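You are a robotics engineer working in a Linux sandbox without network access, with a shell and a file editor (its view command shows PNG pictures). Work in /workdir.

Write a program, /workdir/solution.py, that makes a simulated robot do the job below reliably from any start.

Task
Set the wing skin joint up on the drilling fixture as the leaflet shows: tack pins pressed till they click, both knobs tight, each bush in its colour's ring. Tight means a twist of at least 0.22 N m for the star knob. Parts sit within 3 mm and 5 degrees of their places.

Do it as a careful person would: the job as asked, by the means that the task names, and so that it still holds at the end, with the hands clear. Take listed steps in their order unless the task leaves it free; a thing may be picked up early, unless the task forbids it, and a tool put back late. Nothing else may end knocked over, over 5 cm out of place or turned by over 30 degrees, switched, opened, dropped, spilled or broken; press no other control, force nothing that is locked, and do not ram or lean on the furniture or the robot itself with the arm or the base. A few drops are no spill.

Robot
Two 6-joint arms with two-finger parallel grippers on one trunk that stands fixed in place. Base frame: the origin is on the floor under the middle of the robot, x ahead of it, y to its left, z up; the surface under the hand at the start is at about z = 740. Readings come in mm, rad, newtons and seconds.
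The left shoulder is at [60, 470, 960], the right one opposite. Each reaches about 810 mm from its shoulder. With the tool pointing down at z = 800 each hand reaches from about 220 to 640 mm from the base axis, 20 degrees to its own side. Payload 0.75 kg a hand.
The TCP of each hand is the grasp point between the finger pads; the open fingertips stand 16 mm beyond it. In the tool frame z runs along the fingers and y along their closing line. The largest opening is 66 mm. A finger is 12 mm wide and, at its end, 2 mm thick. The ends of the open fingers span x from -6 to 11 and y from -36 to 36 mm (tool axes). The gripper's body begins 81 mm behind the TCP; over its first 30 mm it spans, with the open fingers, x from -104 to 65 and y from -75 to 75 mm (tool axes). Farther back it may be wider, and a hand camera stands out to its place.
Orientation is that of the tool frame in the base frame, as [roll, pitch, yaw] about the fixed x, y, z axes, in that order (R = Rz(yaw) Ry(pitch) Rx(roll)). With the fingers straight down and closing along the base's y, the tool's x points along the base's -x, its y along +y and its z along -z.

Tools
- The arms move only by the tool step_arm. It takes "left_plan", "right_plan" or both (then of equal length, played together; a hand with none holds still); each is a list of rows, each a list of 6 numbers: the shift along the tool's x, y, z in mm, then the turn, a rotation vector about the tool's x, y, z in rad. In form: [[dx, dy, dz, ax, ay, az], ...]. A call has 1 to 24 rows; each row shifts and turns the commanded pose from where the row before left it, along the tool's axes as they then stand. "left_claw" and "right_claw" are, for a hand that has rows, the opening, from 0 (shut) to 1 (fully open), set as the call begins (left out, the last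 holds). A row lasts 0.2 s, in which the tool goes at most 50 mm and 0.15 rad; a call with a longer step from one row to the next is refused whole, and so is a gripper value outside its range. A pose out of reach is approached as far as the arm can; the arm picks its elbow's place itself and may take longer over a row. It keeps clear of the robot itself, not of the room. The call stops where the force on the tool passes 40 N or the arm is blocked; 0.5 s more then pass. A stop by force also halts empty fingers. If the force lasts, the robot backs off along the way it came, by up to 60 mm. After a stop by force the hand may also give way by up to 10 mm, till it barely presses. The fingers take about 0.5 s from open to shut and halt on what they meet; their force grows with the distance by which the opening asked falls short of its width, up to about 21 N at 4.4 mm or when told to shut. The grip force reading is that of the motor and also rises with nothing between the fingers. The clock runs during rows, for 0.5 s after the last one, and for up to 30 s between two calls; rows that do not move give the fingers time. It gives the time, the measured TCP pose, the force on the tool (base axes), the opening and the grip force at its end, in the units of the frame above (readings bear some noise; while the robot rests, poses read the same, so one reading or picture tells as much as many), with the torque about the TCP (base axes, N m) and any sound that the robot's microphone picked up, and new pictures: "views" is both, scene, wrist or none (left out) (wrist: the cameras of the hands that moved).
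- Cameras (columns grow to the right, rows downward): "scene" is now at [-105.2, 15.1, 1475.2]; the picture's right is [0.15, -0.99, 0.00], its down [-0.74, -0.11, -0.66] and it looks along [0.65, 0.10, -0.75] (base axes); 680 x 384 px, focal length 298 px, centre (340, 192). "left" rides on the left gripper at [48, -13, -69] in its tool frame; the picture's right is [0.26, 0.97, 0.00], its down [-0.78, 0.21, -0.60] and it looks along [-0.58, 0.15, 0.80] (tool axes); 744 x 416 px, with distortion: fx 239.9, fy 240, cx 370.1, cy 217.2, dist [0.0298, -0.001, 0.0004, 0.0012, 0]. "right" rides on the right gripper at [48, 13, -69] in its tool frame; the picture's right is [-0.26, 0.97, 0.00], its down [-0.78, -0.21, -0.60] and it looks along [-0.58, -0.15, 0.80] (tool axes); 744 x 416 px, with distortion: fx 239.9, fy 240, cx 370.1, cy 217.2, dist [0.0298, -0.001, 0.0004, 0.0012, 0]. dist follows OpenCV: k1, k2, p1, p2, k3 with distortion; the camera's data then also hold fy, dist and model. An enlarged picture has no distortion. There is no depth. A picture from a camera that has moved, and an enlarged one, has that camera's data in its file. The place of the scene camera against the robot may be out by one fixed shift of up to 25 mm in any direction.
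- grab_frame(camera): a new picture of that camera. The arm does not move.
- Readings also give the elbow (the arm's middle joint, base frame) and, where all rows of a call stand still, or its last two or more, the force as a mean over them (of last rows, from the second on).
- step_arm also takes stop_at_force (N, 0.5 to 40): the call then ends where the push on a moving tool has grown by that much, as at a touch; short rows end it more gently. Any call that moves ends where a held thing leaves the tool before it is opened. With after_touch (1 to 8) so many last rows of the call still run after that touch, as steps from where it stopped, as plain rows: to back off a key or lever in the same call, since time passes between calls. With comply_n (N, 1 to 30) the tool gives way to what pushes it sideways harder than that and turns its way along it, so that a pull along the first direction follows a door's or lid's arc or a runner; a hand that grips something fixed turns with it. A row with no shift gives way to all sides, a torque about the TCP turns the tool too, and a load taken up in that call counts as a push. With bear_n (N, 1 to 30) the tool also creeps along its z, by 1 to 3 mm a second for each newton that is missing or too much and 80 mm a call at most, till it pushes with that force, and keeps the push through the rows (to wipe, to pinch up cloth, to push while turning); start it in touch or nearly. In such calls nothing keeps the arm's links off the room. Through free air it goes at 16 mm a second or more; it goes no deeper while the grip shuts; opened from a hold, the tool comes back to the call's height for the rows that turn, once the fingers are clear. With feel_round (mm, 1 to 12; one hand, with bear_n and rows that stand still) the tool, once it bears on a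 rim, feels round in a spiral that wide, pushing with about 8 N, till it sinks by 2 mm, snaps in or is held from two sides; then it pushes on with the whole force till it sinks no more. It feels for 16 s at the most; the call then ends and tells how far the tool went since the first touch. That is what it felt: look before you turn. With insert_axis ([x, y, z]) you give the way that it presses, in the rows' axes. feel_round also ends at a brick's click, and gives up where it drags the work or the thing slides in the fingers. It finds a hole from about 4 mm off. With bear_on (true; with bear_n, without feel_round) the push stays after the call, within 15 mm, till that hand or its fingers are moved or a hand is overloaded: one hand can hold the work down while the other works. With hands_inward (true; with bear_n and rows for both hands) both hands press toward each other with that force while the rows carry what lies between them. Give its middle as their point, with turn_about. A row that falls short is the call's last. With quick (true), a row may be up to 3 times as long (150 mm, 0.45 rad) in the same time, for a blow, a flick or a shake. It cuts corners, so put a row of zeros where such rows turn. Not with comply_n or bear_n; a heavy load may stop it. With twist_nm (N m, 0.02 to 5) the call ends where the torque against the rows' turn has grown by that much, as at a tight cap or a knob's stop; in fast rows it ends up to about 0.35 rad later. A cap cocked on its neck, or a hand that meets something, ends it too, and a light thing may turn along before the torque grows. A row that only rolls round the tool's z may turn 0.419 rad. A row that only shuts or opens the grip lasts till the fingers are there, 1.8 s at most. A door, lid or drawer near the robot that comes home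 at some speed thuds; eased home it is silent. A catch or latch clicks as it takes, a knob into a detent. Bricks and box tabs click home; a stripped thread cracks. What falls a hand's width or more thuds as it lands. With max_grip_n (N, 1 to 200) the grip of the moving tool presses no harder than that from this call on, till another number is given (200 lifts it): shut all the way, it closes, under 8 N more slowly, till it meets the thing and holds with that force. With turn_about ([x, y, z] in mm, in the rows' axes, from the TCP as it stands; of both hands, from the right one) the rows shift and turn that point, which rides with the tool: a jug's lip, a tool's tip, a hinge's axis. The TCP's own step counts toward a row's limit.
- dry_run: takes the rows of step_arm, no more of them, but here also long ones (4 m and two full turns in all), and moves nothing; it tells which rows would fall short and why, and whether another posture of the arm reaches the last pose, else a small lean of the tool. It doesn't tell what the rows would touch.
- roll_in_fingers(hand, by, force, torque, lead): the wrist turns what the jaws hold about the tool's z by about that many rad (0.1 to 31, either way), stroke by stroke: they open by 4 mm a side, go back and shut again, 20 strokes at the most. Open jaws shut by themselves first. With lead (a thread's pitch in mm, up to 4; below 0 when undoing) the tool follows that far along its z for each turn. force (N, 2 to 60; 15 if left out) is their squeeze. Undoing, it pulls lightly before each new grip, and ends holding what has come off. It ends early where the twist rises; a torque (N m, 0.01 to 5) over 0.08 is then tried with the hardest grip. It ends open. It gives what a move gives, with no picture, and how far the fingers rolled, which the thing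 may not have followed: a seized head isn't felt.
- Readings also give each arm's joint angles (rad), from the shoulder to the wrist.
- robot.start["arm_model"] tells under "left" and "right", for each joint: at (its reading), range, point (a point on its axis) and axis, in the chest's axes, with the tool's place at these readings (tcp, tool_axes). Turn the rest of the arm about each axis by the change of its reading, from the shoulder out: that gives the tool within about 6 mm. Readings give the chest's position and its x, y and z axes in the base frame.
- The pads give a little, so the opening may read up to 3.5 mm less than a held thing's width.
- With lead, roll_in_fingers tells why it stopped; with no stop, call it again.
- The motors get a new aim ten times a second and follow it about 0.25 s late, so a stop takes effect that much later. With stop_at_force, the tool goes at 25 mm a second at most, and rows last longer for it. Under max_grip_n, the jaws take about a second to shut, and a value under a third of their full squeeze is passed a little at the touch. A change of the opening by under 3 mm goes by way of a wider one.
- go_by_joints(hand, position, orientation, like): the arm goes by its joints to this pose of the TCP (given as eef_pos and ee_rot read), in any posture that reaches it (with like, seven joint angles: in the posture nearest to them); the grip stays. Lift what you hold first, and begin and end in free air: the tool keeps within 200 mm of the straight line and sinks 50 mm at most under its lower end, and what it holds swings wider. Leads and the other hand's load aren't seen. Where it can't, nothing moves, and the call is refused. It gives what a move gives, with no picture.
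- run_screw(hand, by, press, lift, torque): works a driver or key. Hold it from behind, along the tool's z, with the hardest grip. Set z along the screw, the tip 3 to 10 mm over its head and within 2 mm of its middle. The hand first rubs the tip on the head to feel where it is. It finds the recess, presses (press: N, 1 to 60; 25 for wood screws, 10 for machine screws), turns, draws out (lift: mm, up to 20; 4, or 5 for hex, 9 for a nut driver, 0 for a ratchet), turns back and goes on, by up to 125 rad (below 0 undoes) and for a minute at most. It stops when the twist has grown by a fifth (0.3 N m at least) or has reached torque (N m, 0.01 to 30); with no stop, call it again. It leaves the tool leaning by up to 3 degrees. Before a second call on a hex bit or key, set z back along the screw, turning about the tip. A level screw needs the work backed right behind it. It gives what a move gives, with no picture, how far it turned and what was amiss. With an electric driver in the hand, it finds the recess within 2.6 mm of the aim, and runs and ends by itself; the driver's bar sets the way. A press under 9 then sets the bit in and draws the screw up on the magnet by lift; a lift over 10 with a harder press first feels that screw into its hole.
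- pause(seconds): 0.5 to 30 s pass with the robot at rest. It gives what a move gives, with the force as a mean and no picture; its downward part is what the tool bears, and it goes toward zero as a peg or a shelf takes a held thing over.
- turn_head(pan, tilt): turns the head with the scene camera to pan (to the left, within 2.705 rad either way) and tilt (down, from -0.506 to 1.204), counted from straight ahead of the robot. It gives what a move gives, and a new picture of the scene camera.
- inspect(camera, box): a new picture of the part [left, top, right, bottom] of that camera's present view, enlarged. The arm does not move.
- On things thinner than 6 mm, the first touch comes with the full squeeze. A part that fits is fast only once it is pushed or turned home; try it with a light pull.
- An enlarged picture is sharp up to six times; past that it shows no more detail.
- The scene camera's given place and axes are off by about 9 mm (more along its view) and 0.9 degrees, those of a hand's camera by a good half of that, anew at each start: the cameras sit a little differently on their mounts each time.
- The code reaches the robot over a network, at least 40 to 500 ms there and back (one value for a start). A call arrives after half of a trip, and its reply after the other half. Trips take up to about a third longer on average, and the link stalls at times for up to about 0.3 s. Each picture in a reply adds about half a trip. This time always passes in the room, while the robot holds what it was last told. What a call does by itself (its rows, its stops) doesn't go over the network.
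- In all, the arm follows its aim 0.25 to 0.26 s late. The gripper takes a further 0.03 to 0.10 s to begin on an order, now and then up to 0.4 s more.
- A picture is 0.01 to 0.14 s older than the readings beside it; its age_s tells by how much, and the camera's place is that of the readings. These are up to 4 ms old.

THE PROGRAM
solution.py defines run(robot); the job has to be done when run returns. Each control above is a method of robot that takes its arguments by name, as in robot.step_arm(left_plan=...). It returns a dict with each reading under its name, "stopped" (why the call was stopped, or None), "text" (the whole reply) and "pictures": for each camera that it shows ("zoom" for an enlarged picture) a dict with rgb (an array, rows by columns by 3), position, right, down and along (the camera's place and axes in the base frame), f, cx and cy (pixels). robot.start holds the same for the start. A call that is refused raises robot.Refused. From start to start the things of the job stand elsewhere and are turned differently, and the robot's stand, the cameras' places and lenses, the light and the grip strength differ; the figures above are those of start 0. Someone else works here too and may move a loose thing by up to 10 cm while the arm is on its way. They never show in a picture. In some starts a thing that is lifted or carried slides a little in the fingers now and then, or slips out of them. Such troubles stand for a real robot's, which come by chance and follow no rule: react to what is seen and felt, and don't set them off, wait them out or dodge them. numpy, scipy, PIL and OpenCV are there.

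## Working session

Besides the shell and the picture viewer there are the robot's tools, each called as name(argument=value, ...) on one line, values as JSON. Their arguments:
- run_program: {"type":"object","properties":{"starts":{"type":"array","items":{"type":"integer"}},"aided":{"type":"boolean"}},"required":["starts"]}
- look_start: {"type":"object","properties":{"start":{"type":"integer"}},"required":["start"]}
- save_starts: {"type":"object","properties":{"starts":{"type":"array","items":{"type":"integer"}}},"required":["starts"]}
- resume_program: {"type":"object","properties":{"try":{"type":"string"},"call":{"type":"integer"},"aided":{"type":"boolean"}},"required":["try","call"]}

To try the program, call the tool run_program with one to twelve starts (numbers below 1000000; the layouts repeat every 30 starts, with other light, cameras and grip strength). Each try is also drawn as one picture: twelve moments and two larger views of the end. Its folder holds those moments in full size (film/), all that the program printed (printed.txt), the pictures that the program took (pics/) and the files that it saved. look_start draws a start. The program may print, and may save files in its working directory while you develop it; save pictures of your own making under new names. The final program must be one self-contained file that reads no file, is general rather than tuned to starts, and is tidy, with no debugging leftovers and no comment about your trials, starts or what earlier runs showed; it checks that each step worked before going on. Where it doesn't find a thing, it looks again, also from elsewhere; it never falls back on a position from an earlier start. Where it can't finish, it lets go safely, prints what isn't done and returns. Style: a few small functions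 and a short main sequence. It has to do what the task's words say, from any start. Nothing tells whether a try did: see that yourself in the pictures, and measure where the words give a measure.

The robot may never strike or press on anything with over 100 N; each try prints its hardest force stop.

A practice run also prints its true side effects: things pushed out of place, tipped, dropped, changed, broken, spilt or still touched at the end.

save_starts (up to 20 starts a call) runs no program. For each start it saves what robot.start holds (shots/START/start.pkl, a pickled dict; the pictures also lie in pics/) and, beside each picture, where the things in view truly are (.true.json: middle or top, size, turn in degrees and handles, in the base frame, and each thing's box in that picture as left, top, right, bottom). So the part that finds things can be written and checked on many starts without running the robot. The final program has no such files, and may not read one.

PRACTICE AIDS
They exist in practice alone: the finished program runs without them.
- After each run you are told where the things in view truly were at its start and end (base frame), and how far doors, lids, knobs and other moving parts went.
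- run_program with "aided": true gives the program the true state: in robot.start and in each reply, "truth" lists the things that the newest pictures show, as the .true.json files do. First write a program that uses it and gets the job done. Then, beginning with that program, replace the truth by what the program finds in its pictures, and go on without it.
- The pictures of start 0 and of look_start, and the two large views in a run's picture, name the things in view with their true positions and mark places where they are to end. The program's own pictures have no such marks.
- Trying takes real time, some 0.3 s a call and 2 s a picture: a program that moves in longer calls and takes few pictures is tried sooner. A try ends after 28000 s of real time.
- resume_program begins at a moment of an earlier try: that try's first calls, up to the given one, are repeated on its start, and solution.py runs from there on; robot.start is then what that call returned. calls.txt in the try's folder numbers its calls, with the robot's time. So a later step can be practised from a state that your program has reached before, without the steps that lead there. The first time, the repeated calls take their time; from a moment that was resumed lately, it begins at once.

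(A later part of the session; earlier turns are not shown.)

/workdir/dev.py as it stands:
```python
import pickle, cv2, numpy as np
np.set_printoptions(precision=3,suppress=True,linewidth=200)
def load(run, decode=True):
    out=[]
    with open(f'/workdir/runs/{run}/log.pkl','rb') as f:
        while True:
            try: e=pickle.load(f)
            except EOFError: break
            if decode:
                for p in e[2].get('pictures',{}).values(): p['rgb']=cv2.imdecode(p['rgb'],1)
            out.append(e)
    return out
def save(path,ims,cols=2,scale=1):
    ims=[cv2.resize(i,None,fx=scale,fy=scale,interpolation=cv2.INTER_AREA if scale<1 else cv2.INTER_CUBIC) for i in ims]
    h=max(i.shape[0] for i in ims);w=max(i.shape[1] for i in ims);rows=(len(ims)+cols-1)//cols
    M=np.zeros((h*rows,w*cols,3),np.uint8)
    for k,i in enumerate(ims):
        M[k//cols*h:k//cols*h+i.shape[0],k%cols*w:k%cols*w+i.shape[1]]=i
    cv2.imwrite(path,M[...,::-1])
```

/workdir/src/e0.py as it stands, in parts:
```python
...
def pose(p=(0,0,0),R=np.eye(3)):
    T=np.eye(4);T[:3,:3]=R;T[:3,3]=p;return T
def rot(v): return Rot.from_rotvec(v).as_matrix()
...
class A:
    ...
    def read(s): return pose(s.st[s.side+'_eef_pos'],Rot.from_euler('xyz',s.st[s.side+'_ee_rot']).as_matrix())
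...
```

run_program(starts=[0,1,3], aided=true)

```text
start 0: the program ran to its end; ended at 220 s after 163 calls; force stops 0; side effects: none; picture: runs/005_start0/film.png
truly, at the start (base frame, mm): backing board middle [307.0, 333.0, 748.0], turned -81.0 degrees; skin panel middle [512.0, 294.0, 752.0], turned 0.0 degrees; skin panel middle [584.0, 542.0, 752.0], turned 3.0 degrees; primed splice stringer middle [338.0, 18.0, 752.0], turned -88.0 degrees; drill jig bar middle [464.0, -216.0, 746.0], turned -174.0 degrees; blue slip bush middle [403.0, -48.0, 761.0], turned -28.0 degrees; blue slip bush middle [518.0, -480.0, 761.0], turned 5.0 degrees; yellow slip bush middle [703.0, -184.0, 761.0], turned -92.0 degrees; yellow slip bush middle [336.0, -385.0, 761.0], turned -83.0 degrees; white slip bush middle [608.0, -83.0, 761.0], turned 160.0 degrees; white slip bush middle [752.0, -257.0, 761.0], turned -62.0 degrees; brass spacer middle [443.0, -489.0, 752.0], turned 56.0 degrees; brass spacer middle [741.0, -426.0, 752.0], turned 158.0 degrees; copper tack pin middle [419.0, -310.0, 784.0], turned -88.0 degrees; copper tack pin middle [420.0, -360.0, 784.0], turned -88.0 degrees; copper tack pin middle [465.0, -309.0, 784.0], turned -88.0 degrees
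truly, at the end (base frame, mm): backing board middle [307.0, 333.0, 748.0], turned -81.0 degrees; skin panel middle [512.0, 294.0, 752.0], turned 0.0 degrees; skin panel middle [584.0, 542.0, 752.0], turned 3.0 degrees; primed splice stringer middle [338.0, 18.0, 752.0], turned -88.0 degrees; drill jig bar middle [464.0, -216.0, 746.0], turned -174.0 degrees; blue slip bush middle [403.0, -48.0, 761.0], turned -28.0 degrees; blue slip bush middle [518.0, -480.0, 761.0], turned 5.0 degrees; yellow slip bush middle [703.0, -184.0, 761.0], turned -92.0 degrees; yellow slip bush middle [336.0, -385.0, 761.0], turned -83.0 degrees; white slip bush middle [608.0, -83.0, 761.0], turned 160.0 degrees; white slip bush middle [752.0, -257.0, 761.0], turned -62.0 degrees; brass spacer middle [443.0, -489.0, 752.0], turned 56.0 degrees; brass spacer middle [741.0, -426.0, 752.0], turned 158.0 degrees; copper tack pin middle [419.0, -310.0, 784.0], turned -88.0 degrees; copper tack pin middle [420.0, -360.0, 784.0], turned -88.0 degrees; copper tack pin middle [465.0, -309.0, 784.0], turned -88.0 degrees
.3 -0.7  0.8] [-0.42  0.14  0.37] [-9.6, -12.1, -0.9] [0.1, 0.0, 0.11]  
right 163.6 [ 458.2 -196.2  862.8] err [ 0.6  0.7 -5.3] [-0.82  0.52  0.04] [7.3, 7.8, -3.1] [-0.1, 0.08, -0.06]  
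right 165.9 [ 457.  -136.6  892.2] err [ -3.5  -0.7 -12.2] [-1.08  0.93 -0.17] [-0.4, 1.5, -5.3] [-0.09, 0.01, -0.1]  
right 168.8 [ 390.4 -143.9  876.7] err [ 1.3 -2.   0.4] [-0.1  -0.18 -0.74] [-8.2, -8.0, 0.1] [0.04, -0.16, -0.07]  
right 171.4 [ 539.  -125.6  884. ] err [-1.5 -0.9 -2.2] [-0.49  0.5  -0.17] [-10.3, -5.2, 2.3] [-0.09, 0.11, 0.04]  
right 174.1 [ 393.9 -100.9  905.2] err [  0.3  -3.7 -12. ] [-1.52  0.9  -0.11] [-0.9, -0.8, -4.8] [0.08, -0.05, 0.1]  
right 176.4 [ 499.1 -149.6  859.7] err [-0.5  1.  -1.1] [-0.08 -0.04 -0.23] [-11.9, -8.5, 1.0] [-0.05, -0.09, -0.05]  
right 179.3 [ 511.4 -193.8  909.1] err [ 0.1  3.4 -7.2] [-0.23  0.78  0.15] [9.2, 5.4, -2.8] [-0.05, 0.02, -0.01]  
right 181.8 [518.2 -98.5 870.6] err [ 0.5 -3.7 -2.2] [-0.46  0.52 -0.21] [-9.9, -9.0, 0.1] [0.12, -0.03, 0.08]  
right 183.9 [450.3 -60.  858.9] err [ 0.9 -0.8  0.3] [-0.36  0.05 -0.34] [-13.7, -13.5, -0.5] [0.02, -0.12, -0.04]  
right 187.2 [494.7 -79.7 892.8] err [ -2.5  -0.  -15.2] [-1.06  1.33 -0.19] [11.6, 9.8, -1.2] [-0.11, 0.04, -0.08]  
right 189.6 [474.4 -96.7 859.6] err [-2.2  2.1 -9.4] [-1.    1.03  0.71] [9.1, 8.5, -3.2] [-0.11, 0.08, 0.1]  
right 193.1 [382.9 -57.2 863.4] err [ 2.4 -3.2  0.2] [-0.48  0.14  0.1 ] [-8.2, -11.4, -0.4] [0.04, -0.12, 0.07]  
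right 196.8 [397.2 -13.7 877.6] err [  0.    0.3 -10.4] [-1.3   0.53 -0.07] [8.1, 11.3, -3.3] [-0.11, 0.08, 0.01]  
right 199.1 [ 483.  -106.8  855.8] err [-2.5 -0.   0.9] [-0.49  0.28  0.06] [-8.0, -6.9, 1.2] [0.07, -0.05, 0.01]  
right 201.3 [ 406.  -149.7  907.5] err [ 0.3 -2.8 -9.9] [-0.88  1.12 -0.19] [0.6, 0.4, -4.0] [0.11, -0.03, 0.05]  
right 204.2 [ 454.7 -140.2  897.6] err [ 2.8 -1.6 -2.6] [-0.16  0.45 -0.08] [6.4, 5.7, 0.0] [-0.12, 0.13, -0.04]  
right 207.5 [ 490.6 -170.4  907.6] err [-3.2  1.2 -0.1] [-0.09  0.56 -0.14] [-5.0, -1.9, 0.8] [-0.08, 0.13, 0.04]  
right 211.5 [ 473.8 -185.9  900.2] err [-1.3 -2.4  0. ] [-0.01  0.29 -0.16] [-10.1, -8.0, -0.6] [0.02, -0.14, 0.1]  
right 213.8 [ 400. -120.  880.] err [ 1.3 -2.1 -6.9] [-0.68  0.77 -1.01] [8.2, 8.1, -2.9] [-0.01, 0.13, -0.1]  
right 217.2 [ 380. -470. 1080.] err [-1.7  0.7 -5.5] [ 1.01  0.57 -0.33] [-5.6, 0.5, -4.3] [0.09, -0.05, -0.1]  
right 220.3 [ 150. -780. 1080.] err [-2.5  6.2 -9.9] [ 2.01 -0.42  0.35] [-1.4, 7.3, -3.7] [0.12, 0.02, 0.05]

start 1: the program ran to its end; ended at 215 s after 163 calls; force stops 0; side effects: none; picture: runs/005_start1/film.png
truly, at the start (base frame, mm): backing board middle [328.0, 390.0, 748.0], turned -86.0 degrees; skin panel middle [564.0, 279.0, 752.0], turned 4.0 degrees; skin panel middle [508.0, 394.0, 752.0], turned -2.0 degrees; primed splice stringer middle [337.0, 45.0, 752.0], turned -79.0 degrees; drill jig bar middle [453.0, -220.0, 746.0], turned -1.0 degrees; blue slip bush middle [635.0, -478.0, 761.0], turned 38.0 degrees; blue slip bush middle [448.0, -430.0, 761.0], turned 12.0 degrees; yellow slip bush middle [659.0, -132.0, 761.0], turned 162.0 degrees; yellow slip bush middle [693.0, -401.0, 761.0], turned 135.0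 degrees; white slip bush middle [340.0, -324.0, 761.0], turned -33.0 degrees; white slip bush middle [565.0, -151.0, 761.0], turned -128.0 degrees; brass spacer middle [298.0, -372.0, 752.0], turned 50.0 degrees; brass spacer middle [296.0, -459.0, 752.0], turned -121.0 degrees; copper tack pin middle [423.0, -320.0, 784.0], turned -90.0 degrees; copper tack pin middle [423.0, -370.0, 784.0], turned -90.0 degrees; copper tack pin middle [469.0, -320.0, 784.0], turned -90.0 degrees
truly, at the end (base frame, mm): backing board middle [328.0, 390.0, 748.0], turned -86.0 degrees; skin panel middle [564.0, 279.0, 752.0], turned 4.0 degrees; skin panel middle [508.0, 394.0, 752.0], turned -2.0 degrees; primed splice stringer middle [337.0, 45.0, 752.0], turned -79.0 degrees; drill jig bar middle [453.0, -220.0, 746.0], turned -1.0 degrees; blue slip bush middle [635.0, -478.0, 761.0], turned 38.0 degrees; blue slip bush middle [448.0, -430.0, 761.0], turned 12.0 degrees; yellow slip bush middle [659.0, -132.0, 761.0], turned 162.0 degrees; yellow slip bush middle [693.0, -401.0, 761.0], turned 135.0 degrees; white slip bush middle [340.0, -324.0, 761.0], turned -33.0 degrees; white slip bush middle [565.0, -151.0, 761.0], turned -128.0 degrees; brass spacer middle [298.0, -372.0, 752.0], turned 50.0 degrees; brass spacer middle [296.0, -459.0, 752.0], turned -121.0 degrees; copper tack pin middle [423.0, -320.0, 784.0], turned -90.0 degrees; copper tack pin middle [423.0, -370.0, 784.0], turned -90.0 degrees; copper tack pin middle [469.0, -320.0, 784.0], turned -90.0 degrees
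3.2] [-1.07 -0.37  0.25] [-9.2, -12.3, -0.2] [0.05, -0.14, 0.09]  
right 159.1 [ 458.2 -196.2  862.8] err [ 1.1 -1.1 -3.1] [-0.92  0.13  0.08] [8.3, 7.1, -3.7] [-0.06, 0.11, -0.01]  
right 161.3 [ 457.  -136.6  892.2] err [ -3.3  -2.4 -13.4] [-1.44  0.74 -0.32] [-1.7, -0.4, -6.1] [-0.09, 0.08, -0.12]  
right 164.2 [ 390.4 -143.9  876.7] err [ 2.4 -4.3 -0.6] [-0.81 -0.36 -0.86] [-7.2, -7.5, -1.1] [0.11, -0.03, -0.15]  
right 166.6 [ 539.  -125.6  884. ] err [-2.  -2.6  0.4] [-0.56 -0.04 -0.41] [-4.3, -2.3, 3.6] [-0.11, 0.16, -0.01]  
right 169.3 [ 393.9 -100.9  905.2] err [  0.   -3.9 -13.1] [-1.86  0.64  0.08] [0.5, -0.6, -5.3] [0.09, 0.02, 0.1]  
right 171.5 [ 499.1 -149.6  859.7] err [-1.1 -1.8 -0.6] [-0.86 -0.12 -0.34] [-12.0, -9.0, -0.8] [-0.01, -0.11, -0.1]  
right 174.4 [ 511.4 -193.8  909.1] err [ 1.2  1.4 -6.2] [-0.36  0.62 -0.15] [8.6, 5.8, -1.8] [0.0, 0.16, 0.05]  
right 176.9 [518.2 -98.5 870.6] err [ 1.6 -3.6 -1.8] [-0.66 -0.08  0.19] [-9.6, -9.0, -0.1] [0.09, -0.04, 0.1]  
right 178.9 [450.3 -60.  858.9] err [ 3.2 -4.3 -2.2] [-0.82 -0.19 -0.57] [-12.2, -13.9, -1.8] [0.09, -0.08, -0.08]  
right 182.2 [494.7 -79.7 892.8] err [ -1.6  -0.5 -14.4] [-1.77  0.66 -0.21] [-3.7, -2.3, -5.6] [-0.01, -0.07, -0.09]  
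right 184.4 [474.4 -96.7 859.6] err [ 0.1  0.5 -9.1] [-1.04  0.48  0.53] [8.6, 6.9, -4.0] [-0.04, 0.1, 0.12]  
right 187.9 [382.9 -57.2 863.4] err [ 2.7 -4.5 -2. ] [-1.04 -0.46  0.16] [-8.7, -11.1, -0.1] [0.03, -0.09, 0.17]  
right 191.5 [397.2 -13.7 877.6] err [ -0.4   1.8 -10.4] [-1.11  0.4   0.02] [7.1, 9.5, -2.7] [-0.11, 0.11, -0.04]  
right 193.8 [ 483.  -106.8  855.8] err [ 0.3 -1.6 -1.2] [-0.57 -0.05  0.22] [-8.7, -6.4, -0.2] [0.06, -0.11, 0.07]  
right 195.8 [ 406.  -149.7  907.5] err [-0.2 -4.  -9.4] [-0.77  0.6  -0.13] [4.8, 3.9, -2.2] [0.12, -0.03, 0.07]  
right 198.7 [ 454.7 -140.2  897.6] err [ 1.5 -1.5 -2.6] [-0.92 -0.21 -0.3 ] [5.4, 4.3, 0.2] [-0.1, 0.07, -0.01]  
right 201.9 [ 490.6 -170.4  907.6] err [-3.2 -0.7 -1.1] [-0.54  0.23 -0.18] [-9.2, -3.8, 0.7] [-0.04, -0.07, -0.13]  
right 205.8 [ 473.8 -185.9  900.2] err [-0.6 -2.8  0. ] [-0.38 -0.09 -0.16] [-10.1, -8.3, -1.4] [0.11, -0.03, 0.1]  
right 208.1 [ 400. -120.  880.] err [ 3.8 -1.  -6.2] [-1.09  0.43 -0.77] [7.9, 8.7, -2.0] [0.01, 0.14, -0.16]  
right 211.4 [ 380. -470. 1080.] err [-3.9  2.2 -5. ] [ 0.61  0.28 -0.49] [-4.4, 0.9, -4.1] [0.08, -0.09, -0.11]  
right 214.6 [ 150. -780. 1080.] err [ -4.2   2.1 -11.4] [ 2.01 -0.73  0.23] [-2.8, 7.1, -4.0] [0.0, 0.05, 0.11]

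start 3: the program ran to its end; ended at 246 s after 163 calls; force stops 0; side effects: none; picture: runs/005_start3/film.png
truly, at the start (base frame, mm): backing board middle [316.0, 325.0, 748.0], turned -87.0 degrees; skin panel middle [525.0, 303.0, 752.0], turned 154.0 degrees; skin panel middle [595.0, 546.0, 752.0], turned 1.0 degrees; primed splice stringer middle [312.0, 43.0, 752.0], turned -85.0 degrees; drill jig bar middle [466.0, -216.0, 746.0], turned 0.0 degrees; blue slip bush middle [575.0, -476.0, 761.0], turned -38.0 degrees; blue slip bush middle [369.0, -277.0, 761.0], turned -102.0 degrees; yellow slip bush middle [685.0, -168.0, 761.0], turned -92.0 degrees; yellow slip bush middle [708.0, -374.0, 761.0], turned 111.0 degrees; white slip bush middle [284.0, -359.0, 761.0], turned 116.0 degrees; white slip bush middle [590.0, -156.0, 761.0], turned 28.0 degrees; brass spacer middle [403.0, -69.0, 752.0], turned -118.0 degrees; brass spacer middle [282.0, -277.0, 752.0], turned 67.0 degrees; copper tack pin middle [423.0, -320.0, 784.0], turned -90.0 degrees; copper tack pin middle [423.0, -370.0, 784.0], turned -90.0 degrees; copper tack pin middle [469.0, -320.0, 784.0], turned -90.0 degrees
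truly, at the end (base frame, mm): backing board middle [316.0, 325.0, 748.0], turned -87.0 degrees; skin panel middle [525.0, 303.0, 752.0], turned 154.0 degrees; skin panel middle [595.0, 546.0, 752.0], turned 1.0 degrees; primed splice stringer middle [312.0, 43.0, 752.0], turned -85.0 degrees; drill jig bar middle [466.0, -216.0, 746.0], turned 0.0 degrees; blue slip bush middle [575.0, -476.0, 761.0], turned -38.0 degrees; blue slip bush middle [369.0, -277.0, 761.0], turned -102.0 degrees; yellow slip bush middle [685.0, -168.0, 761.0], turned -92.0 degrees; yellow slip bush middle [708.0, -374.0, 761.0], turned 111.0 degrees; white slip bush middle [284.0, -359.0, 761.0], turned 116.0 degrees; white slip bush middle [590.0, -156.0, 761.0], turned 28.0 degrees; brass spacer middle [403.0, -69.0, 752.0], turned -118.0 degrees; brass spacer middle [282.0, -277.0, 752.0], turned 67.0 degrees; copper tack pin middle [423.0, -320.0, 784.0], turned -90.0 degrees; copper tack pin middle [423.0, -370.0, 784.0], turned -90.0 degrees; copper tack pin middle [469.0, -320.0, 784.0], turned -90.0 degrees
6 -1.6] [-0.59 -0.14  0.08] [-8.2, -12.5, -0.9] [0.11, -0.05, 0.14]  
right 183.0 [ 458.2 -196.2  862.8] err [-0.8  2.2 -8.3] [-0.82  0.47 -0.25] [7.9, 7.4, -3.0] [-0.1, 0.04, -0.06]  
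right 185.6 [ 457.  -136.6  892.2] err [-2.5 -1.1 -9.3] [-1.04  0.76 -0.32] [2.2, 3.5, -4.0] [-0.09, 0.03, -0.12]  
right 188.9 [ 390.4 -143.9  876.7] err [ 2.  -3.4 -0.1] [-0.55  0.08 -0.57] [-9.1, -8.0, -0.1] [0.01, -0.14, -0.08]  
right 191.7 [ 539.  -125.6  884. ] err [-4.3  1.  -3.5] [-0.46  0.71 -0.2 ] [-9.8, -4.7, 2.4] [-0.07, 0.16, -0.03]  
right 194.7 [ 393.9 -100.9  905.2] err [ -1.2  -2.6 -13.6] [-1.6   0.76  0.03] [-1.2, -3.0, -5.6] [0.09, 0.02, 0.1]  
right 197.4 [ 499.1 -149.6  859.7] err [ 1.  -0.5 -3. ] [-0.41  0.14 -0.51] [-14.5, -9.2, -0.5] [0.0, -0.12, -0.1]  
right 200.6 [ 511.4 -193.8  909.1] err [ 0.1  3.3 -8. ] [-0.12  0.91  0.02] [10.1, 6.2, -2.6] [-0.01, 0.14, 0.01]  
right 203.5 [518.2 -98.5 870.6] err [-1.3 -3.8 -2.3] [-0.65  0.22 -0.16] [-10.3, -9.8, 1.0] [0.11, -0.04, 0.1]  
right 205.9 [450.3 -60.  858.9] err [ 1.9 -4.  -0.2] [-0.67  0.05 -0.74] [-14.3, -13.8, -1.6] [0.02, -0.15, -0.1]  
right 209.6 [494.7 -79.7 892.8] err [ -1.9  -0.3 -15.1] [-1.64  1.28 -0.39] [-0.5, -0.1, -3.9] [-0.07, 0.0, -0.1]  
right 212.2 [474.4 -96.7 859.6] err [-1.   1.4 -8.6] [-0.75  0.89  0.42] [10.4, 8.9, -3.7] [-0.1, 0.09, 0.09]  
right 216.1 [382.9 -57.2 863.4] err [ 2.5 -4.8 -0.2] [-0.49  0.03 -0.07] [-9.0, -12.0, -0.2] [0.04, -0.16, 0.15]  
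right 220.2 [397.2 -13.7 877.6] err [ -0.9   1.9 -10.8] [-1.    0.68 -0.09] [4.5, 6.6, -2.5] [0.03, -0.08, -0.05]  
right 222.8 [ 483.  -106.8  855.8] err [-4.3 -1.3 -1.9] [-0.33  0.31 -0.01] [-9.1, -7.6, 0.2] [0.09, -0.07, 0.08]  
right 225.2 [ 406.  -149.7  907.5] err [ -0.1  -4.4 -10.8] [-1.01  1.14 -0.13] [-1.4, -1.1, -4.6] [0.14, -0.05, 0.11]  
right 228.5 [ 454.7 -140.2  897.6] err [ 2.3 -1.1 -3. ] [-0.66  0.24 -0.25] [5.8, 5.8, -0.1] [-0.08, 0.1, -0.01]  
right 232.1 [ 490.6 -170.4  907.6] err [-4.   1.3 -1.2] [-0.14  0.78  0.04] [-10.4, -3.9, 0.9] [-0.06, -0.02, -0.1]  
right 236.4 [ 473.8 -185.9  900.2] err [-0.1 -3.  -0.1] [-0.17  0.53 -0.33] [-8.1, -5.6, 0.2] [0.01, 0.11, 0.06]  
right 239.0 [ 400. -120.  880.] err [ 1.1 -0.4 -6.4] [-0.88  0.76 -0.9 ] [7.6, 7.7, -2.5] [-0.02, 0.14, -0.15]  
right 242.5 [ 380. -470. 1080.] err [-4.8  1.4 -0.5] [ 1.01  0.68 -0.33] [-5.4, 1.3, -5.9] [0.07, -0.06, -0.13]  
right 246.1 [ 150. -780. 1080.] err [-3.7  1.2 -8.5] [ 1.97 -0.62  0.23] [-2.3, 7.6, -5.2] [-0.07, -0.09, 0.11]
```

```bash
cd /workdir; grep -n "" runs/005_start0/printed.txt | sed -n '34,70p' | cut -c1-130 | awk '{$1="";print}' | tr -s ' '
```

```text
 94.8 [400. 120. 880.] err [ 0.8 -1. -5.1] [ 0.34 0.54 -0.24] [7.5, -6.5, -1.7] [0.09, 0.07, -0.03]
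 95.6 [400. 120. 880.] err [ 1. -0.7 -4.9] [ 0.34 0.54 -0.01] [7.2, -6.5, -2.9] [0.04, 0.07, -0.07]
 96.4 [400. 120. 880.] err [ 0.9 -0.7 -4.9] [ 0.34 0.54 -0.01] [6.9, -7.2, -2.9] [0.02, 0.12, -0.03]
 97.2 [400. 120. 880.] err [ 0.8 -0.7 -4.8] [ 0.34 0.54 -0.01] [6.5, -6.4, -2.8] [0.03, 0.05, -0.04]
 97.9 [400. 120. 880.] err [ 0.7 -0.6 -4.8] [ 0.34 0.54 -0.01] [6.2, -5.3, -1.9] [0.05, 0.04, -0.04]
 98.7 [401. 120. 880.] err [-0.3 -0.6 -4.8] [ 0.34 0.54 -0.01] [4.1, -3.3, -2.3] [-0.05, -0.02, -0.05]
 99.5 [402. 120. 880.] err [-1.3 -0.5 -4.7] [ 0.34 0.54 -0.01] [4.8, -5.5, -3.0] [-0.01, -0.06, 0.01]
 100.3 [403. 120. 880.] err [-2.4 -0.5 -4.6] [ 0.34 0.54 -0.01] [1.6, -3.5, -3.2] [-0.05, -0.12, 0.05]
 101.1 [404. 120. 880.] err [-3.8 -0.2 -4.6] [ 0.38 0.58 -0.13] [-1.5, 0.1, -3.6] [-0.06, -0.07, 0.03]
 101.8 [405. 120. 880.] err [-4.7 -0.1 -4.3] [ 0.38 0.58 -0.13] [-3.8, 2.6, -3.7] [-0.1, -0.1, 0.07]
 102.6 [406. 120. 880.] err [-4.4 -0.3 -3.6] [ 0.34 0.54 -0.13] [-3.3, 2.5, -1.7] [-0.06, -0.15, 0.04]
 103.4 [407. 120. 880.] err [-4.4 -0.8 -2.1] [ 0.19 0.52 -0.17] [-4.8, 3.5, -1.7] [-0.04, -0.02, 0.06]
 104.2 [406. 120. 880.] err [-3.2 -0.9 -1.9] [ 0.19 0.52 -0.17] [-4.9, 3.3, -2.7] [-0.04, -0.1, 0.05]
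 105.0 [405. 120. 880.] err [-2.1 -1. -1.8] [ 0.19 0.52 -0.06] [-0.5, -0.6, -2.2] [-0.01, 0.03, 0.04]
 105.7 [404. 120. 880.] err [-1.1 -1. -1.7] [ 0.19 0.52 -0.06] [2.6, -2.5, -2.3] [0.01, 0.04, 0.0]
 106.5 [403. 120. 880.] err [ 0.3 -1.5 -1.7] [ 0.08 0.39 -0.06] [5.3, -4.6, -0.7] [0.1, 0.12, -0.01]
 107.3 [402. 120. 880.] err [ 1.3 -1.4 -1.7] [ 0.08 0.39 -0.06] [3.8, -4.5, -1.2] [0.07, 0.11, -0.05]
 108.1 [401. 120. 880.] err [ 1.7 -0.7 -2.2] [ 0.19 0.36 -0.01] [6.2, -5.6, -1.4] [0.05, 0.1, -0.07]
 108.8 [400. 120. 880.] err [ 2. -0.4 -3.4] [0.19 0.36 0.1 ] [6.8, -6.3, -1.6] [0.08, 0.09, -0.04]
 109.6 [400. 120. 879.] err [ 1.9 -0.5 -2.6] [0.16 0.32 0.1 ] [5.2, -4.6, -1.4] [0.08, 0.13, -0.03]
 110.4 [400. 120. 878.] err [ 1.9 -0.5 -1.6] [0.16 0.32 0.1 ] [5.5, -4.0, -1.1] [0.09, 0.15, -0.04]
 111.2 [400. 120. 877.] err [ 2. -0.7 -0.6] [0. 0.3 0.06] [5.3, -4.5, -0.4] [0.06, 0.11, -0.03]
 112.0 [400. 120. 876.] err [ 2.2 -1.1 0.6] [-0.07 0.21 0.06] [4.9, -3.8, 0.8] [0.11, 0.13, -0.07]
 112.8 [400. 120. 875.] err [ 1.8 -0.8 0.9] [-0.07 0.21 0.06] [5.3, -4.4, 0.0] [0.08, 0.11, -0.03]
 113.5 [400. 120. 874.] err [ 1.6 -0.5 1.2] [-0.07 0.21 0.06] [4.4, -4.5, 0.0] [0.1, 0.11, -0.05]
 114.3 [400. 120. 873.] err [ 1.9 -0.8 2.3] [-0.18 0.08 0. ] [2.7, 0.1, 0.9] [0.1, 0.09, -0.02]
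 115.1 [400. 120. 874.] err [ 1.8 -0.8 1.2] [-0.18 0.08 0. ] [1.1, -2.1, 0.7] [-0.01, -0.02, -0.03]
 115.8 [400. 120. 875.] err [ 1.6 -0.5 0.1] [-0.1 0.09 -0.03] [1.8, -2.1, -1.7] [-0.05, -0.08, -0.02]
 116.6 [400. 120. 876.] err [ 1.3 -0.2 -1. ] [-0.03 0.18 -0.03] [3.8, -2.1, -1.0] [-0.09, -0.07, -0.01]
 117.4 [400. 120. 877.] err [ 0.9 0.2 -2.2] [ 0.16 0.32 -0.01] [1.7, -0.2, -1.1] [-0.1, -0.05, -0.03]
 118.2 [400. 120. 878.] err [ 0.4 0.6 -3.4] [ 0.27 0.45 -0.01] [3.7, -3.5, -3.2] [-0.06, -0.04, -0.04]
 119.0 [400. 120. 879.] err [ 0.1 0.7 -4.3] [ 0.34 0.54 -0.01] [2.0, -2.9, -2.8] [-0.05, -0.09, 0.0]
 119.8 [400. 120. 880.] err [-0.3 1.1 -5.4] [ 0.45 0.67 -0.01] [2.4, -2.2, -3.7] [-0.07, -0.08, -0.04]
 122.5 [400. 120. 880.] err [-0.2 0.9 -4.9] [ 0.42 0.62 -0.01] [1.9, -1.8, -3.8] [-0.04, -0.04, -0.01]
 125.4 [400. 120. 880.] err [-0.3 0.8 -4.5] [ 0.42 0.62 -0.01] [1.8, -1.9, -3.7] [-0.07, -0.05, 0.0]
 128.2 [400. 120. 880.] err [-0.3 0.6 -4.1] [ 0.34 0.54 -0.01] [2.6, -1.6, -3.4] [-0.03, -0.04, -0.03]
 131.5 [ 380. 470. 1080.] err [-2.2 0.8 -3.8] [-1.52 0.4 0.03] [-7.2, 0.2, -4.5] [-0.1, -0.03, 0.14]
```

```bash
cd /workdir; cat > tmp/k1.py <<'EOF'
import sys; sys.path.insert(0,'/workdir')
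from dev import *
exec(open('/workdir/src/e0.py').read())
J=[0,1,3,4,5,6]
class Kin:
    def __init__(s,m):
        s.at=np.array(m['at'])[J]; s.pt=np.array(m['point'])[J]+[0,0,960]; s.ax=np.array(m['axis'])[J]
        s.ax/=np.linalg.norm(s.ax,axis=1)[:,None]
        s.T0=pose(np.array(m['tcp'])+[0,0,960],Rot.from_matrix(np.array(m['tool_axes']).T).as_matrix())
    def fk(s,q,jac=False):
        T=np.eye(4);A=[];P=[]
        for i in range(6):
            A.append(T[:3,:3]@s.ax[i]);P.append(T[:3,:3]@s.pt[i]+T[:3,3])
            R=rot(s.ax[i]*(q[i]-s.at[i])); T=T@pose(s.pt[i]-R@s.pt[i],R)
        T=T@s.T0
        if not jac: return T
        A=np.array(A);return T,np.vstack([np.cross(A,T[:3,3]-np.array(P)).T,A.T]),np.array(P),A
    def ik(s,T,q):
        q=q.copy()
        for i in range(20):
            F,Jm,_,_=s.fk(q,True); e=np.r_[T[:3,3]-F[:3,3],Rot.from_matrix(T[:3,:3]@F[:3,:3].T).as_rotvec()]
            q+=np.linalg.solve(Jm,e)
        return q
if __name__=='__main__':
  for run in ('005_start0','005_start3'):
    L=load(run,False); K={s:Kin(L[0][2]['arm_model'][s]) for s in ('left','right')}
    prev={}
    res=[];fe=[]
    for i,(name,kw,d,tag) in enumerate(L):
        if name!='step_arm': continue
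        s,T=tag; q=np.array(d[s+'_joint angles'])[J]; F=K[s].fk(q)
        fe.append(F[:3,3]-d[s+'_eef_pos'])
        qc=K[s].ik(T,q)
        if s in prev:
            res.append((s,(qc-q)*1e3,(qc-prev[s])*1e3))
            if run=='005_start0' and s=='left' and 62<i<104: print(i,((qc-q)*1e3).round(0),((q-pq)*1e3).round(0))
        prev[s]=qc;pq=q
    print('fk err',np.mean(fe,0),np.std(fe,0))
    for s in K:
        E=np.array([r[1] for r in res if r[0]==s]);D=np.array([r[2] for r in res if r[0]==s])
        print(s,'up  ',np.array([np.median(E[D[:,j]>50,j]) for j in range(6)]).round(1),np.array([np.std(E[D[:,j]>50,j]) for j in range(6)]).round(1))
        print(s,'down',np.array([np.median(E[D[:,j]<-50,j]) for j in range(6)]).round(1),np.array([np.std(E[D[:,j]<-50,j]) for j in range(6)]).round(1))
  print(K['left'].fk(np.zeros(6),True)[2:], K['left'].fk(np.zeros(6)));print(K['right'].fk(np.zeros(6),True)[2:], K['right'].fk(np.zeros(6)))
EOF
python3 tmp/k1.py
```

```text
63 [-3.  6.  1. -3. -4. -4.] [ -166.   219.  -468.   762.   606. -2033.]
65 [  2. -16.  11. -10.  -4.  13.] [ 189. -401.  740.  -73. -723.  892.]
66 [  2. -16.  11.  -7.  -4.   8.] [ 0.  0.  0. -3.  0.  5.]
67 [  2. -16.   9.  -7.  -4.   8.] [0. 0. 2. 0. 0. 0.]
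68 [  2. -16.   9.  -7.  -4.   8.] [0. 0. 0. 0. 0. 0.]
69 [  2. -16.   9.  -7.  -4.   6.] [0. 0. 0. 0. 0. 2.]
70 [ -0. -14.   6.  -5.  -3.   5.] [ 0.  0.  0.  0.  0. -2.]
71 [ -2. -10.   3.  -4.  -2.   2.] [ 0. -2.  0.  0.  0.  0.]
72 [-4. -8. -0. -4. -1. -1.] [0. 0. 0. 1. 0. 0.]
73 [-5. -6. -3. -4. -1. -1.] [ 0.  0.  0.  2.  2. -2.]
74 [-7. -4. -7. -3. -2. -4.] [0. 0. 0. 0. 2. 0.]
75 [-7. -2. -7. -4. -3. -4.] [-2.  0. -3.  2.  2. -3.]
76 [-7. -0. -5. -3. -3. -2.] [-2.  0. -5.  0.  1. -4.]
77 [-5. -2. -2. -4. -4.  0.] [0. 0. 0. 0. 0. 0.]
78 [-3. -4.  1. -5. -5.  3.] [0. 0. 0. 0. 0. 0.]
79 [-1. -6.  5. -6. -6.  6.] [0. 0. 0. 0. 0. 0.]
80 [ 0. -8.  8. -8. -7.  6.] [ 0.  0.  0.  0. -1.  2.]
81 [  2. -10.  11.  -9.  -8.   9.] [0. 0. 0. 0. 0. 0.]
82 [  4. -12.  13.  -8.  -7.  10.] [ 0.  0.  1. -2. -2.  2.]
83 [  4. -14.  11.  -8.  -4.   8.] [ 2.  0.  5. -2. -4.  5.]
84 [  4. -11.  10.  -7.  -6.   8.] [ 0. -1.  2. -1. -1.  0.]
85 [ 4. -9. 11. -7. -6.  8.] [ 0.  0.  0.  0. -2.  0.]
86 [ 4. -8. 12. -7. -7.  7.] [ 0.  0.  0.  0. -2.  2.]
87 [ 4. -6. 11. -8. -7.  7.] [ 0.  0.  2.  0. -3.  0.]
88 [ 4. -4. 10. -8. -8.  8.] [ 0.  0.  2.  0. -2.  0.]
89 [ 4. -2. 10. -8. -7.  8.] [ 0.  0.  1.  0. -4.  0.]
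90 [ 4. -0. 10. -9. -9.  8.] [ 0.  0.  2.  0. -1.  0.]
91 [ 4. -2.  8. -8. -6.  8.] [0. 0. 0. 0. 0. 0.]
92 [ 4. -4.  7. -8. -4.  8.] [0. 0. 0. 0. 1. 0.]
93 [ 4. -6.  6. -8. -3.  7.] [0. 0. 0. 0. 2. 0.]
94 [ 4. -8.  5. -7. -2.  7.] [0. 0. 0. 0. 2. 0.]
95 [ 4. -9.  4. -7. -2.  6.] [0. 0. 0. 0. 3. 0.]
96 [  4. -11.   3.  -7.  -4.   6.] [0. 0. 0. 0. 4. 0.]
97 [  2. -13.   2.  -7.  -4.   6.] [2. 0. 0. 0. 3. 0.]
98 [  2. -11.   2.  -7.  -4.   6.] [ 0. -2.  0.  0.  0.  0.]
99 [  2. -11.   2.  -7.  -4.   6.] [0. 0. 0. 0. 0. 0.]
100 [ 2. -9.  4. -7. -4.  6.] [ 0. -2. -2.  0.  0.  0.]
101 [ 19.   4. -16. -26.   6.  16.] [-836. -482. -118.   99.  993. -185.]
102 [ 12. -14. -28. -17.   3.  24.] [-1281.    27.     2.    -9.     4.   -96.]
fk err [ 0.01  -0.034 -0.037] [0.275 0.293 0.404]
left up   [ 2.1  6.5  7.6 -5.5 -3.6  9.5] [ 5.3  6.6 10.2  6.8  7.1  7. ]
left down [ -2.1 -14.1  -3.1  -3.3  -3.5  -1.8] [ 7.1  8.7  8.9  7.6  4.9 12.2]
right up   [ 4.9 -0.8 10.6  4.6 -4.8  4.3] [ 3.8  4.1  7.9 10.1  6.3  6. ]
right down [ -2.9 -21.2  -1.4  -2.2  -7.5 -11.4] [ 5.6  7.6  8.   5.3  5.3 10.9]
fk err [ 0.033  0.045 -0.   ] [0.261 0.239 0.349]
left up   [ 4.1  3.   9.3 -9.6 -4.4 15.1] [5.5 6.2 9.7 5.  5.  8.4]
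left down [ -2.8 -16.8  -3.2  -8.9  -6.3  -0.3] [ 6.5 10.2 10.   8.2  5.2  8.3]
right up   [ 2.   0.6 13.3  7.  -6.  -2.3] [3.1 7.7 9.2 9.1 6.9 4.9]
right down [ -3.3 -23.3  -5.    4.6  -9.1 -10.2] [ 8.1 10.8 13.7  4.2  4.7 12.4]
(array([[  60.   ,  470.   ,  911.9  ],
       [  60.   ,  470.   ,  960.   ],
       [ 119.498,  469.974, 1259.993],
       [ 119.552,  470.005, 1460.046],
       [ 119.524,  470.043, 1560.035],
       [ 119.486,  470.027, 1664.764]]), array([[ 0.,  0., -1.],
       [ 0.,  1.,  0.],
       [ 0.,  1.,  0.],
       [-0.,  0., -1.],
       [ 0.,  1.,  0.],
       [-0.,  0., -1.]])) [[   1.       0.001   -0.001  119.404]
 [  -0.001    1.      -0.     470.078]
 [   0.001    0.       1.    1759.791]
 [   0.       0.       0.       1.   ]]
(array([[  60.   , -470.   ,  912.   ],
       [  60.   , -470.   ,  960.   ],
       [ 119.543, -469.963, 1260.032],
       [ 119.542, -469.981, 1460.043],
       [ 119.595, -470.018, 1560.087],
       [ 119.631, -469.966, 1664.812]]), array([[ 0.,  0.,  1.],
       [ 0.,  1.,  0.],
       [ 0.,  1., -0.],
       [ 0.,  0.,  1.],
       [-0.,  1., -0.],
       [-0.,  0.,  1.]])) [[   1.      -0.001   -0.001  119.558]
 [   0.001    1.       0.    -469.964]
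 [   0.001   -0.       1.    1759.833]
 [   0.       0.       0.       1.   ]]
```

```bash
cd /workdir; python3 - <<'EOF'
from dev import *
L=load('005_start0')
P=[(i,c,p) for i,e in enumerate(L) for c,p in e[2]['pictures'].items()]
print([(i,c) for i,c,p in P][:24])
im=[p['rgb'] for i,c,p in P]
save('tmp/a.png',[im[k] for k in (5,6,10,11,12,14)],2)
EOF
```

```text
[(0, 'scene'), (0, 'right'), (0, 'left'), (5, 'scene'), (6, 'zoom'), (9, 'left'), (10, 'zoom'), (12, 'left'), (14, 'left'), (16, 'left'), (18, 'left'), (19, 'zoom'), (22, 'left'), (24, 'left'), (26, 'left'), (28, 'left'), (30, 'left'), (32, 'left'), (34, 'left'), (36, 'left'), (38, 'left'), (40, 'left'), (42, 'left'), (44, 'left')]
```

View /workdir/tmp/a.png

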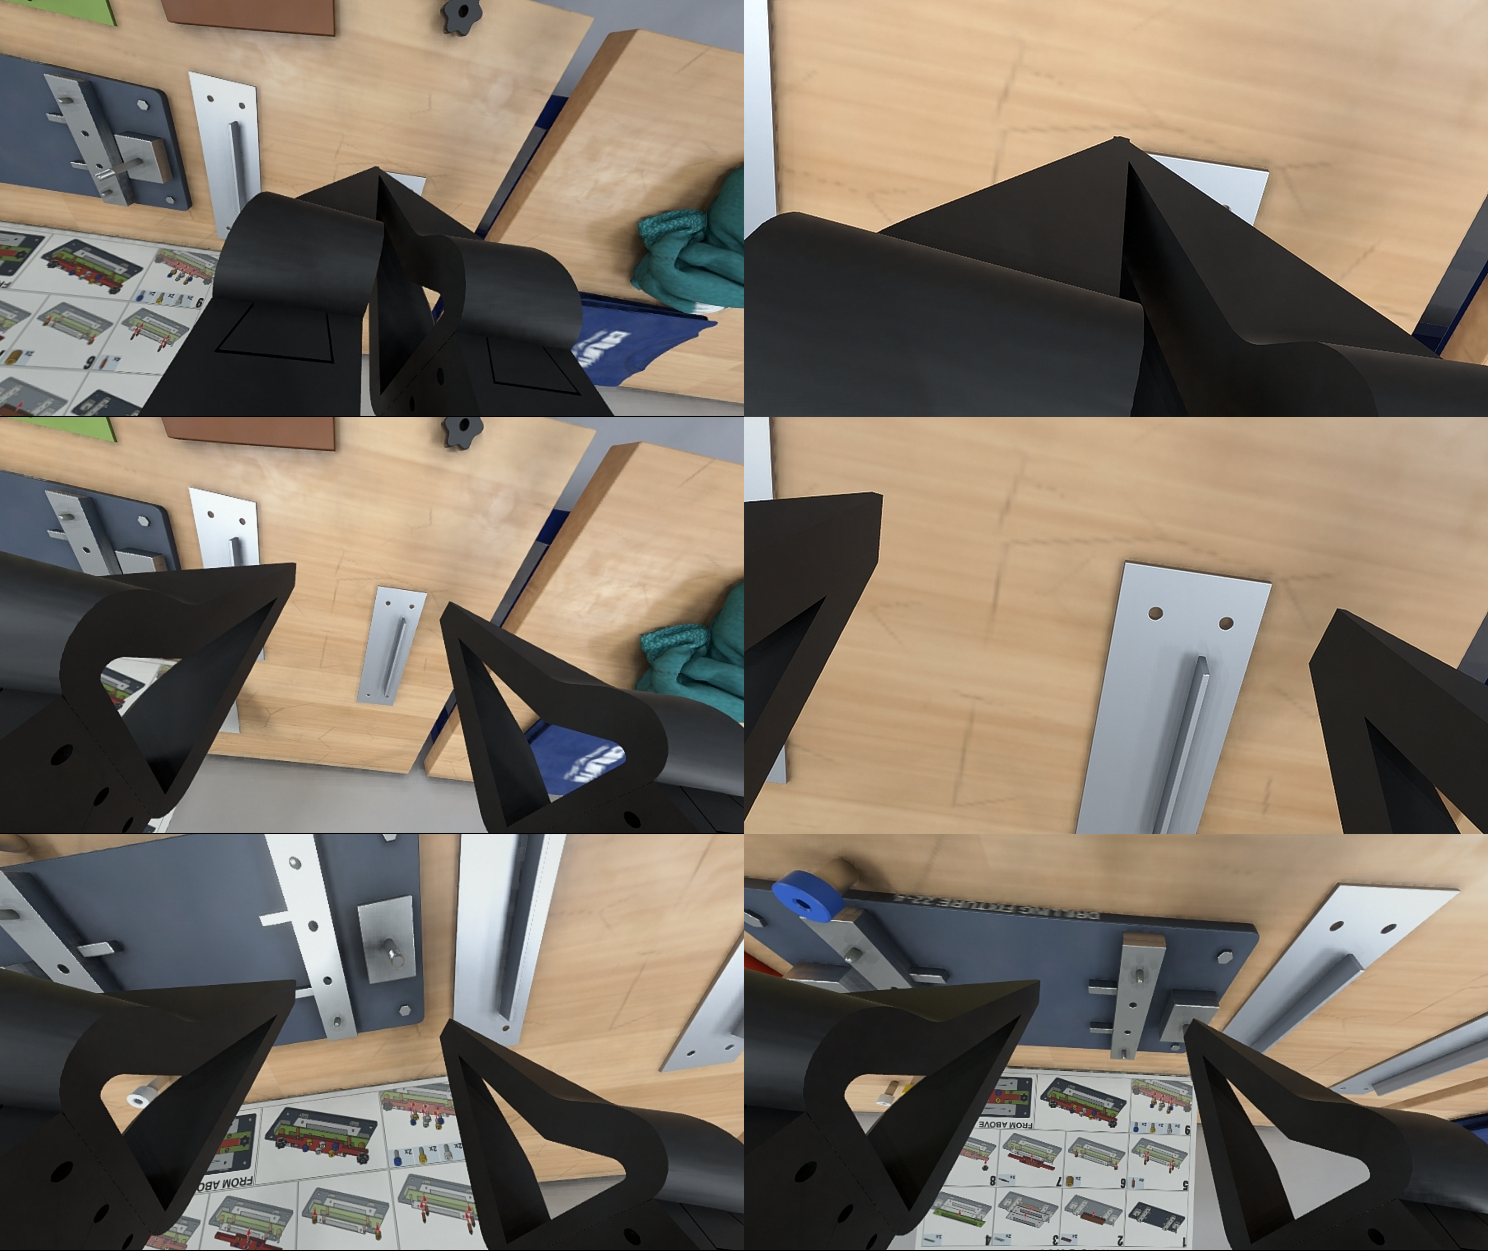

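```bash
cd /workdir; python3 - <<'EOF'
import json, numpy as np
np.set_printoptions(precision=1,suppress=True)
def mk(n,ox,oy):
    c=json.load(open(f'runs/003_start0/pics/{n}_zoom.json'))
    def bp(u,v,z):
        d=np.array(c['along'])+(u-ox-c['cx'])/c['f']*np.array(c['right'])+(v-oy-c['cy'])/c['f']*np.array(c['down'])
        p=np.array(c['position']); return (p+d*(740+z-p[2])/d[2])[:2]
    def h(u,v0,v1,z0=0):
        p=bp(u,v0,z0); zs=np.arange(0,90,.25); return zs[np.argmin([abs(bp(u,v1,z)[0]-p[0]) for z in zs])]
    return bp,h
bp,h=mk('009',0,416)
print('plate h',h(300,735,721)); 
print('plate',bp(300,721,10),bp(300,493,10),bp(618,700,10),bp(591,505,10))
print('rail h',h(100,711,695,10))
for nm,z,pts in [('railL',26,[(75,695),(128,696),(105,481),(155,481)]),('railR',26,[(440,697),(494,697),(431,483),(479,483)]),('holes',26,[(120,553),(112,610),(460,555),(463,612)]),('dowel',26,[(126,505),(104,663),(457,507),(467,665)]),
  ('stop',18,[(150,545),(189,545),(189,557),(140,625),(181,625),(181,638),(392,547),(392,559),(393,626),(393,639)]),('blockR',30,[(518,542),(586,543),(523,618),(595,619)]),('stud',30,[(559,581),(20,578)]),('bolt',14,[(583,690),(562,513),(24,510)])]:
    print(nm,[bp(u,v,z) for u,v in pts])
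print('block h',h(560,640,619,10),'stud h',h(562,581,515,30),'dowel',h(466,665,655,26),'stop',h(170,647,638,10))
bp,h=mk('010',744,416)
for nm,z,pts in [('jig',12,[(931,467),(952,465),(1031,783),(1058,779),(936,541),(994,536),(978,677),(1043,670)]),('jigholes',12,[(946,477),(1041,761),(956,559),(990,556),(970,602),(1005,600),(985,649),(1021,646)]),('block',30,[(1033,460),(1123,458),(1090,655),(1203,651)]),('bh',30,[(1057,474),(1108,473),(1069,509),(1122,509),(1083,546),(1137,546),(1098,589),(1157,588),(1115,632),(1174,631)]),
 ('str',2,[(931,697),(939,760),(913,727),(843,705),(849,752)]),('rib',24,[(878,716)]),('knob',20,[(1219,495),(1197,495),(1240,497)])]:
    print(nm,[bp(u,v,z) for u,v in pts])
print(h(1140,672,653))
bp,h=mk('011',0,832)
for nm,z,pts in [('skin',2,[(412,883),(484,883),(345,1092),(433,1092),(423,899),(459,899),(372,1068),(415,1068)]),('rib',24,[(424,903),(385,1033)]),('rib0',2,[(387,1048)])]:
    print(nm,[bp(u,v,z) for u,v in pts])
EOF
```

```text
plate h 13.0
plate [416.7  21.1] [582.5  23.9] [ 430.1 -151.1] [ 572.5 -152.5]
rail h 24.5
railL [array([422.1, 140.6]), array([421.4, 112.3]), array([577.6, 140.8]), array([577.6, 110.8])]
railR [array([420.7, -53.5]), array([420.6, -82.2]), array([575.8, -55.1]), array([575.8, -83.9])]
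holes [array([520.9, 126.3]), array([479.3, 126.7]), array([519.3, -69.4]), array([477.8, -68.9])]
dowel [array([558.2, 126.3]), array([443. , 127.3]), array([556.4, -69.7]), array([441.5, -69. ])]
stop [array([533.9, 110.7]), array([533.9,  87.9]), array([524.7,  87.3]), array([475.1, 111.4]), array([475.1,  88.5]), array([466. ,  87.8]), array([532.3, -30.8]), array([523.1, -30.6]), array([474.3, -30. ]), array([465.3, -29.8])]
blockR [array([ 525.6, -103. ]), array([ 524.9, -142.1]), array([ 470.4, -101.3]), array([ 469.7, -141. ])]
stud [array([ 496.7, -123.8]), array([499.1, 180.2])]
bolt [array([ 433.8, -132.1]), array([ 562.4, -133.5]), array([565.1, 189.3])]
block h 28.75 stud h 85.5 dowel 34.75 stop 18.0
jig [array([ 624.6, -194. ]), array([ 627.4, -215.2]), array([ 291.2, -223.3]), array([ 294.4, -244.4]), array([ 529.3, -185.5]), array([ 535.2, -239.9]), array([ 383.9, -199.2]), array([ 390.6, -253.9])]
jigholes [array([ 610.9, -206.8]), array([ 309.2, -234.7]), array([ 508. , -200.5]), array([ 511.4, -232. ]), array([ 459.8, -205.2]), array([ 462. , -236.2]), array([ 411.1, -209.8]), array([ 414.1, -240.5])]
block [array([ 616.4, -289.5]), array([ 619.1, -377.5]), array([ 392.8, -288.9]), array([ 396.6, -382. ])]
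bh [array([ 597.5, -308.5]), array([ 598.8, -357.6]), array([ 552.5, -309.4]), array([ 552.4, -358.4]), array([ 508. , -311.4]), array([ 507.9, -359.7]), array([ 459.9, -312.6]), array([ 461. , -363.6]), array([ 415.4, -315.3]), array([ 416.3, -364.5])]
str [array([ 371.5, -160.3]), array([ 315.6, -158.8]), array([ 344.2, -142.2]), array([364.2, -88. ]), array([322.5, -89.5])]
rib [array([ 340.8, -111.9])]
knob [array([ 579.3, -460.4]), array([ 579.3, -439.5]), array([ 576.7, -479.4])]
27.5
skin [array([634.8, 311.6]), array([634.8, 239.6]), array([391.8, 314.3]), array([391.7, 241.2]), array([612.7, 296. ]), array([612.7, 260.5]), array([415.4, 297.7]), array([415.4, 261.3])]
rib [array([586.5, 285.2]), array([435.4, 286.5])]
rib0 [array([435.8, 289.8])]
```

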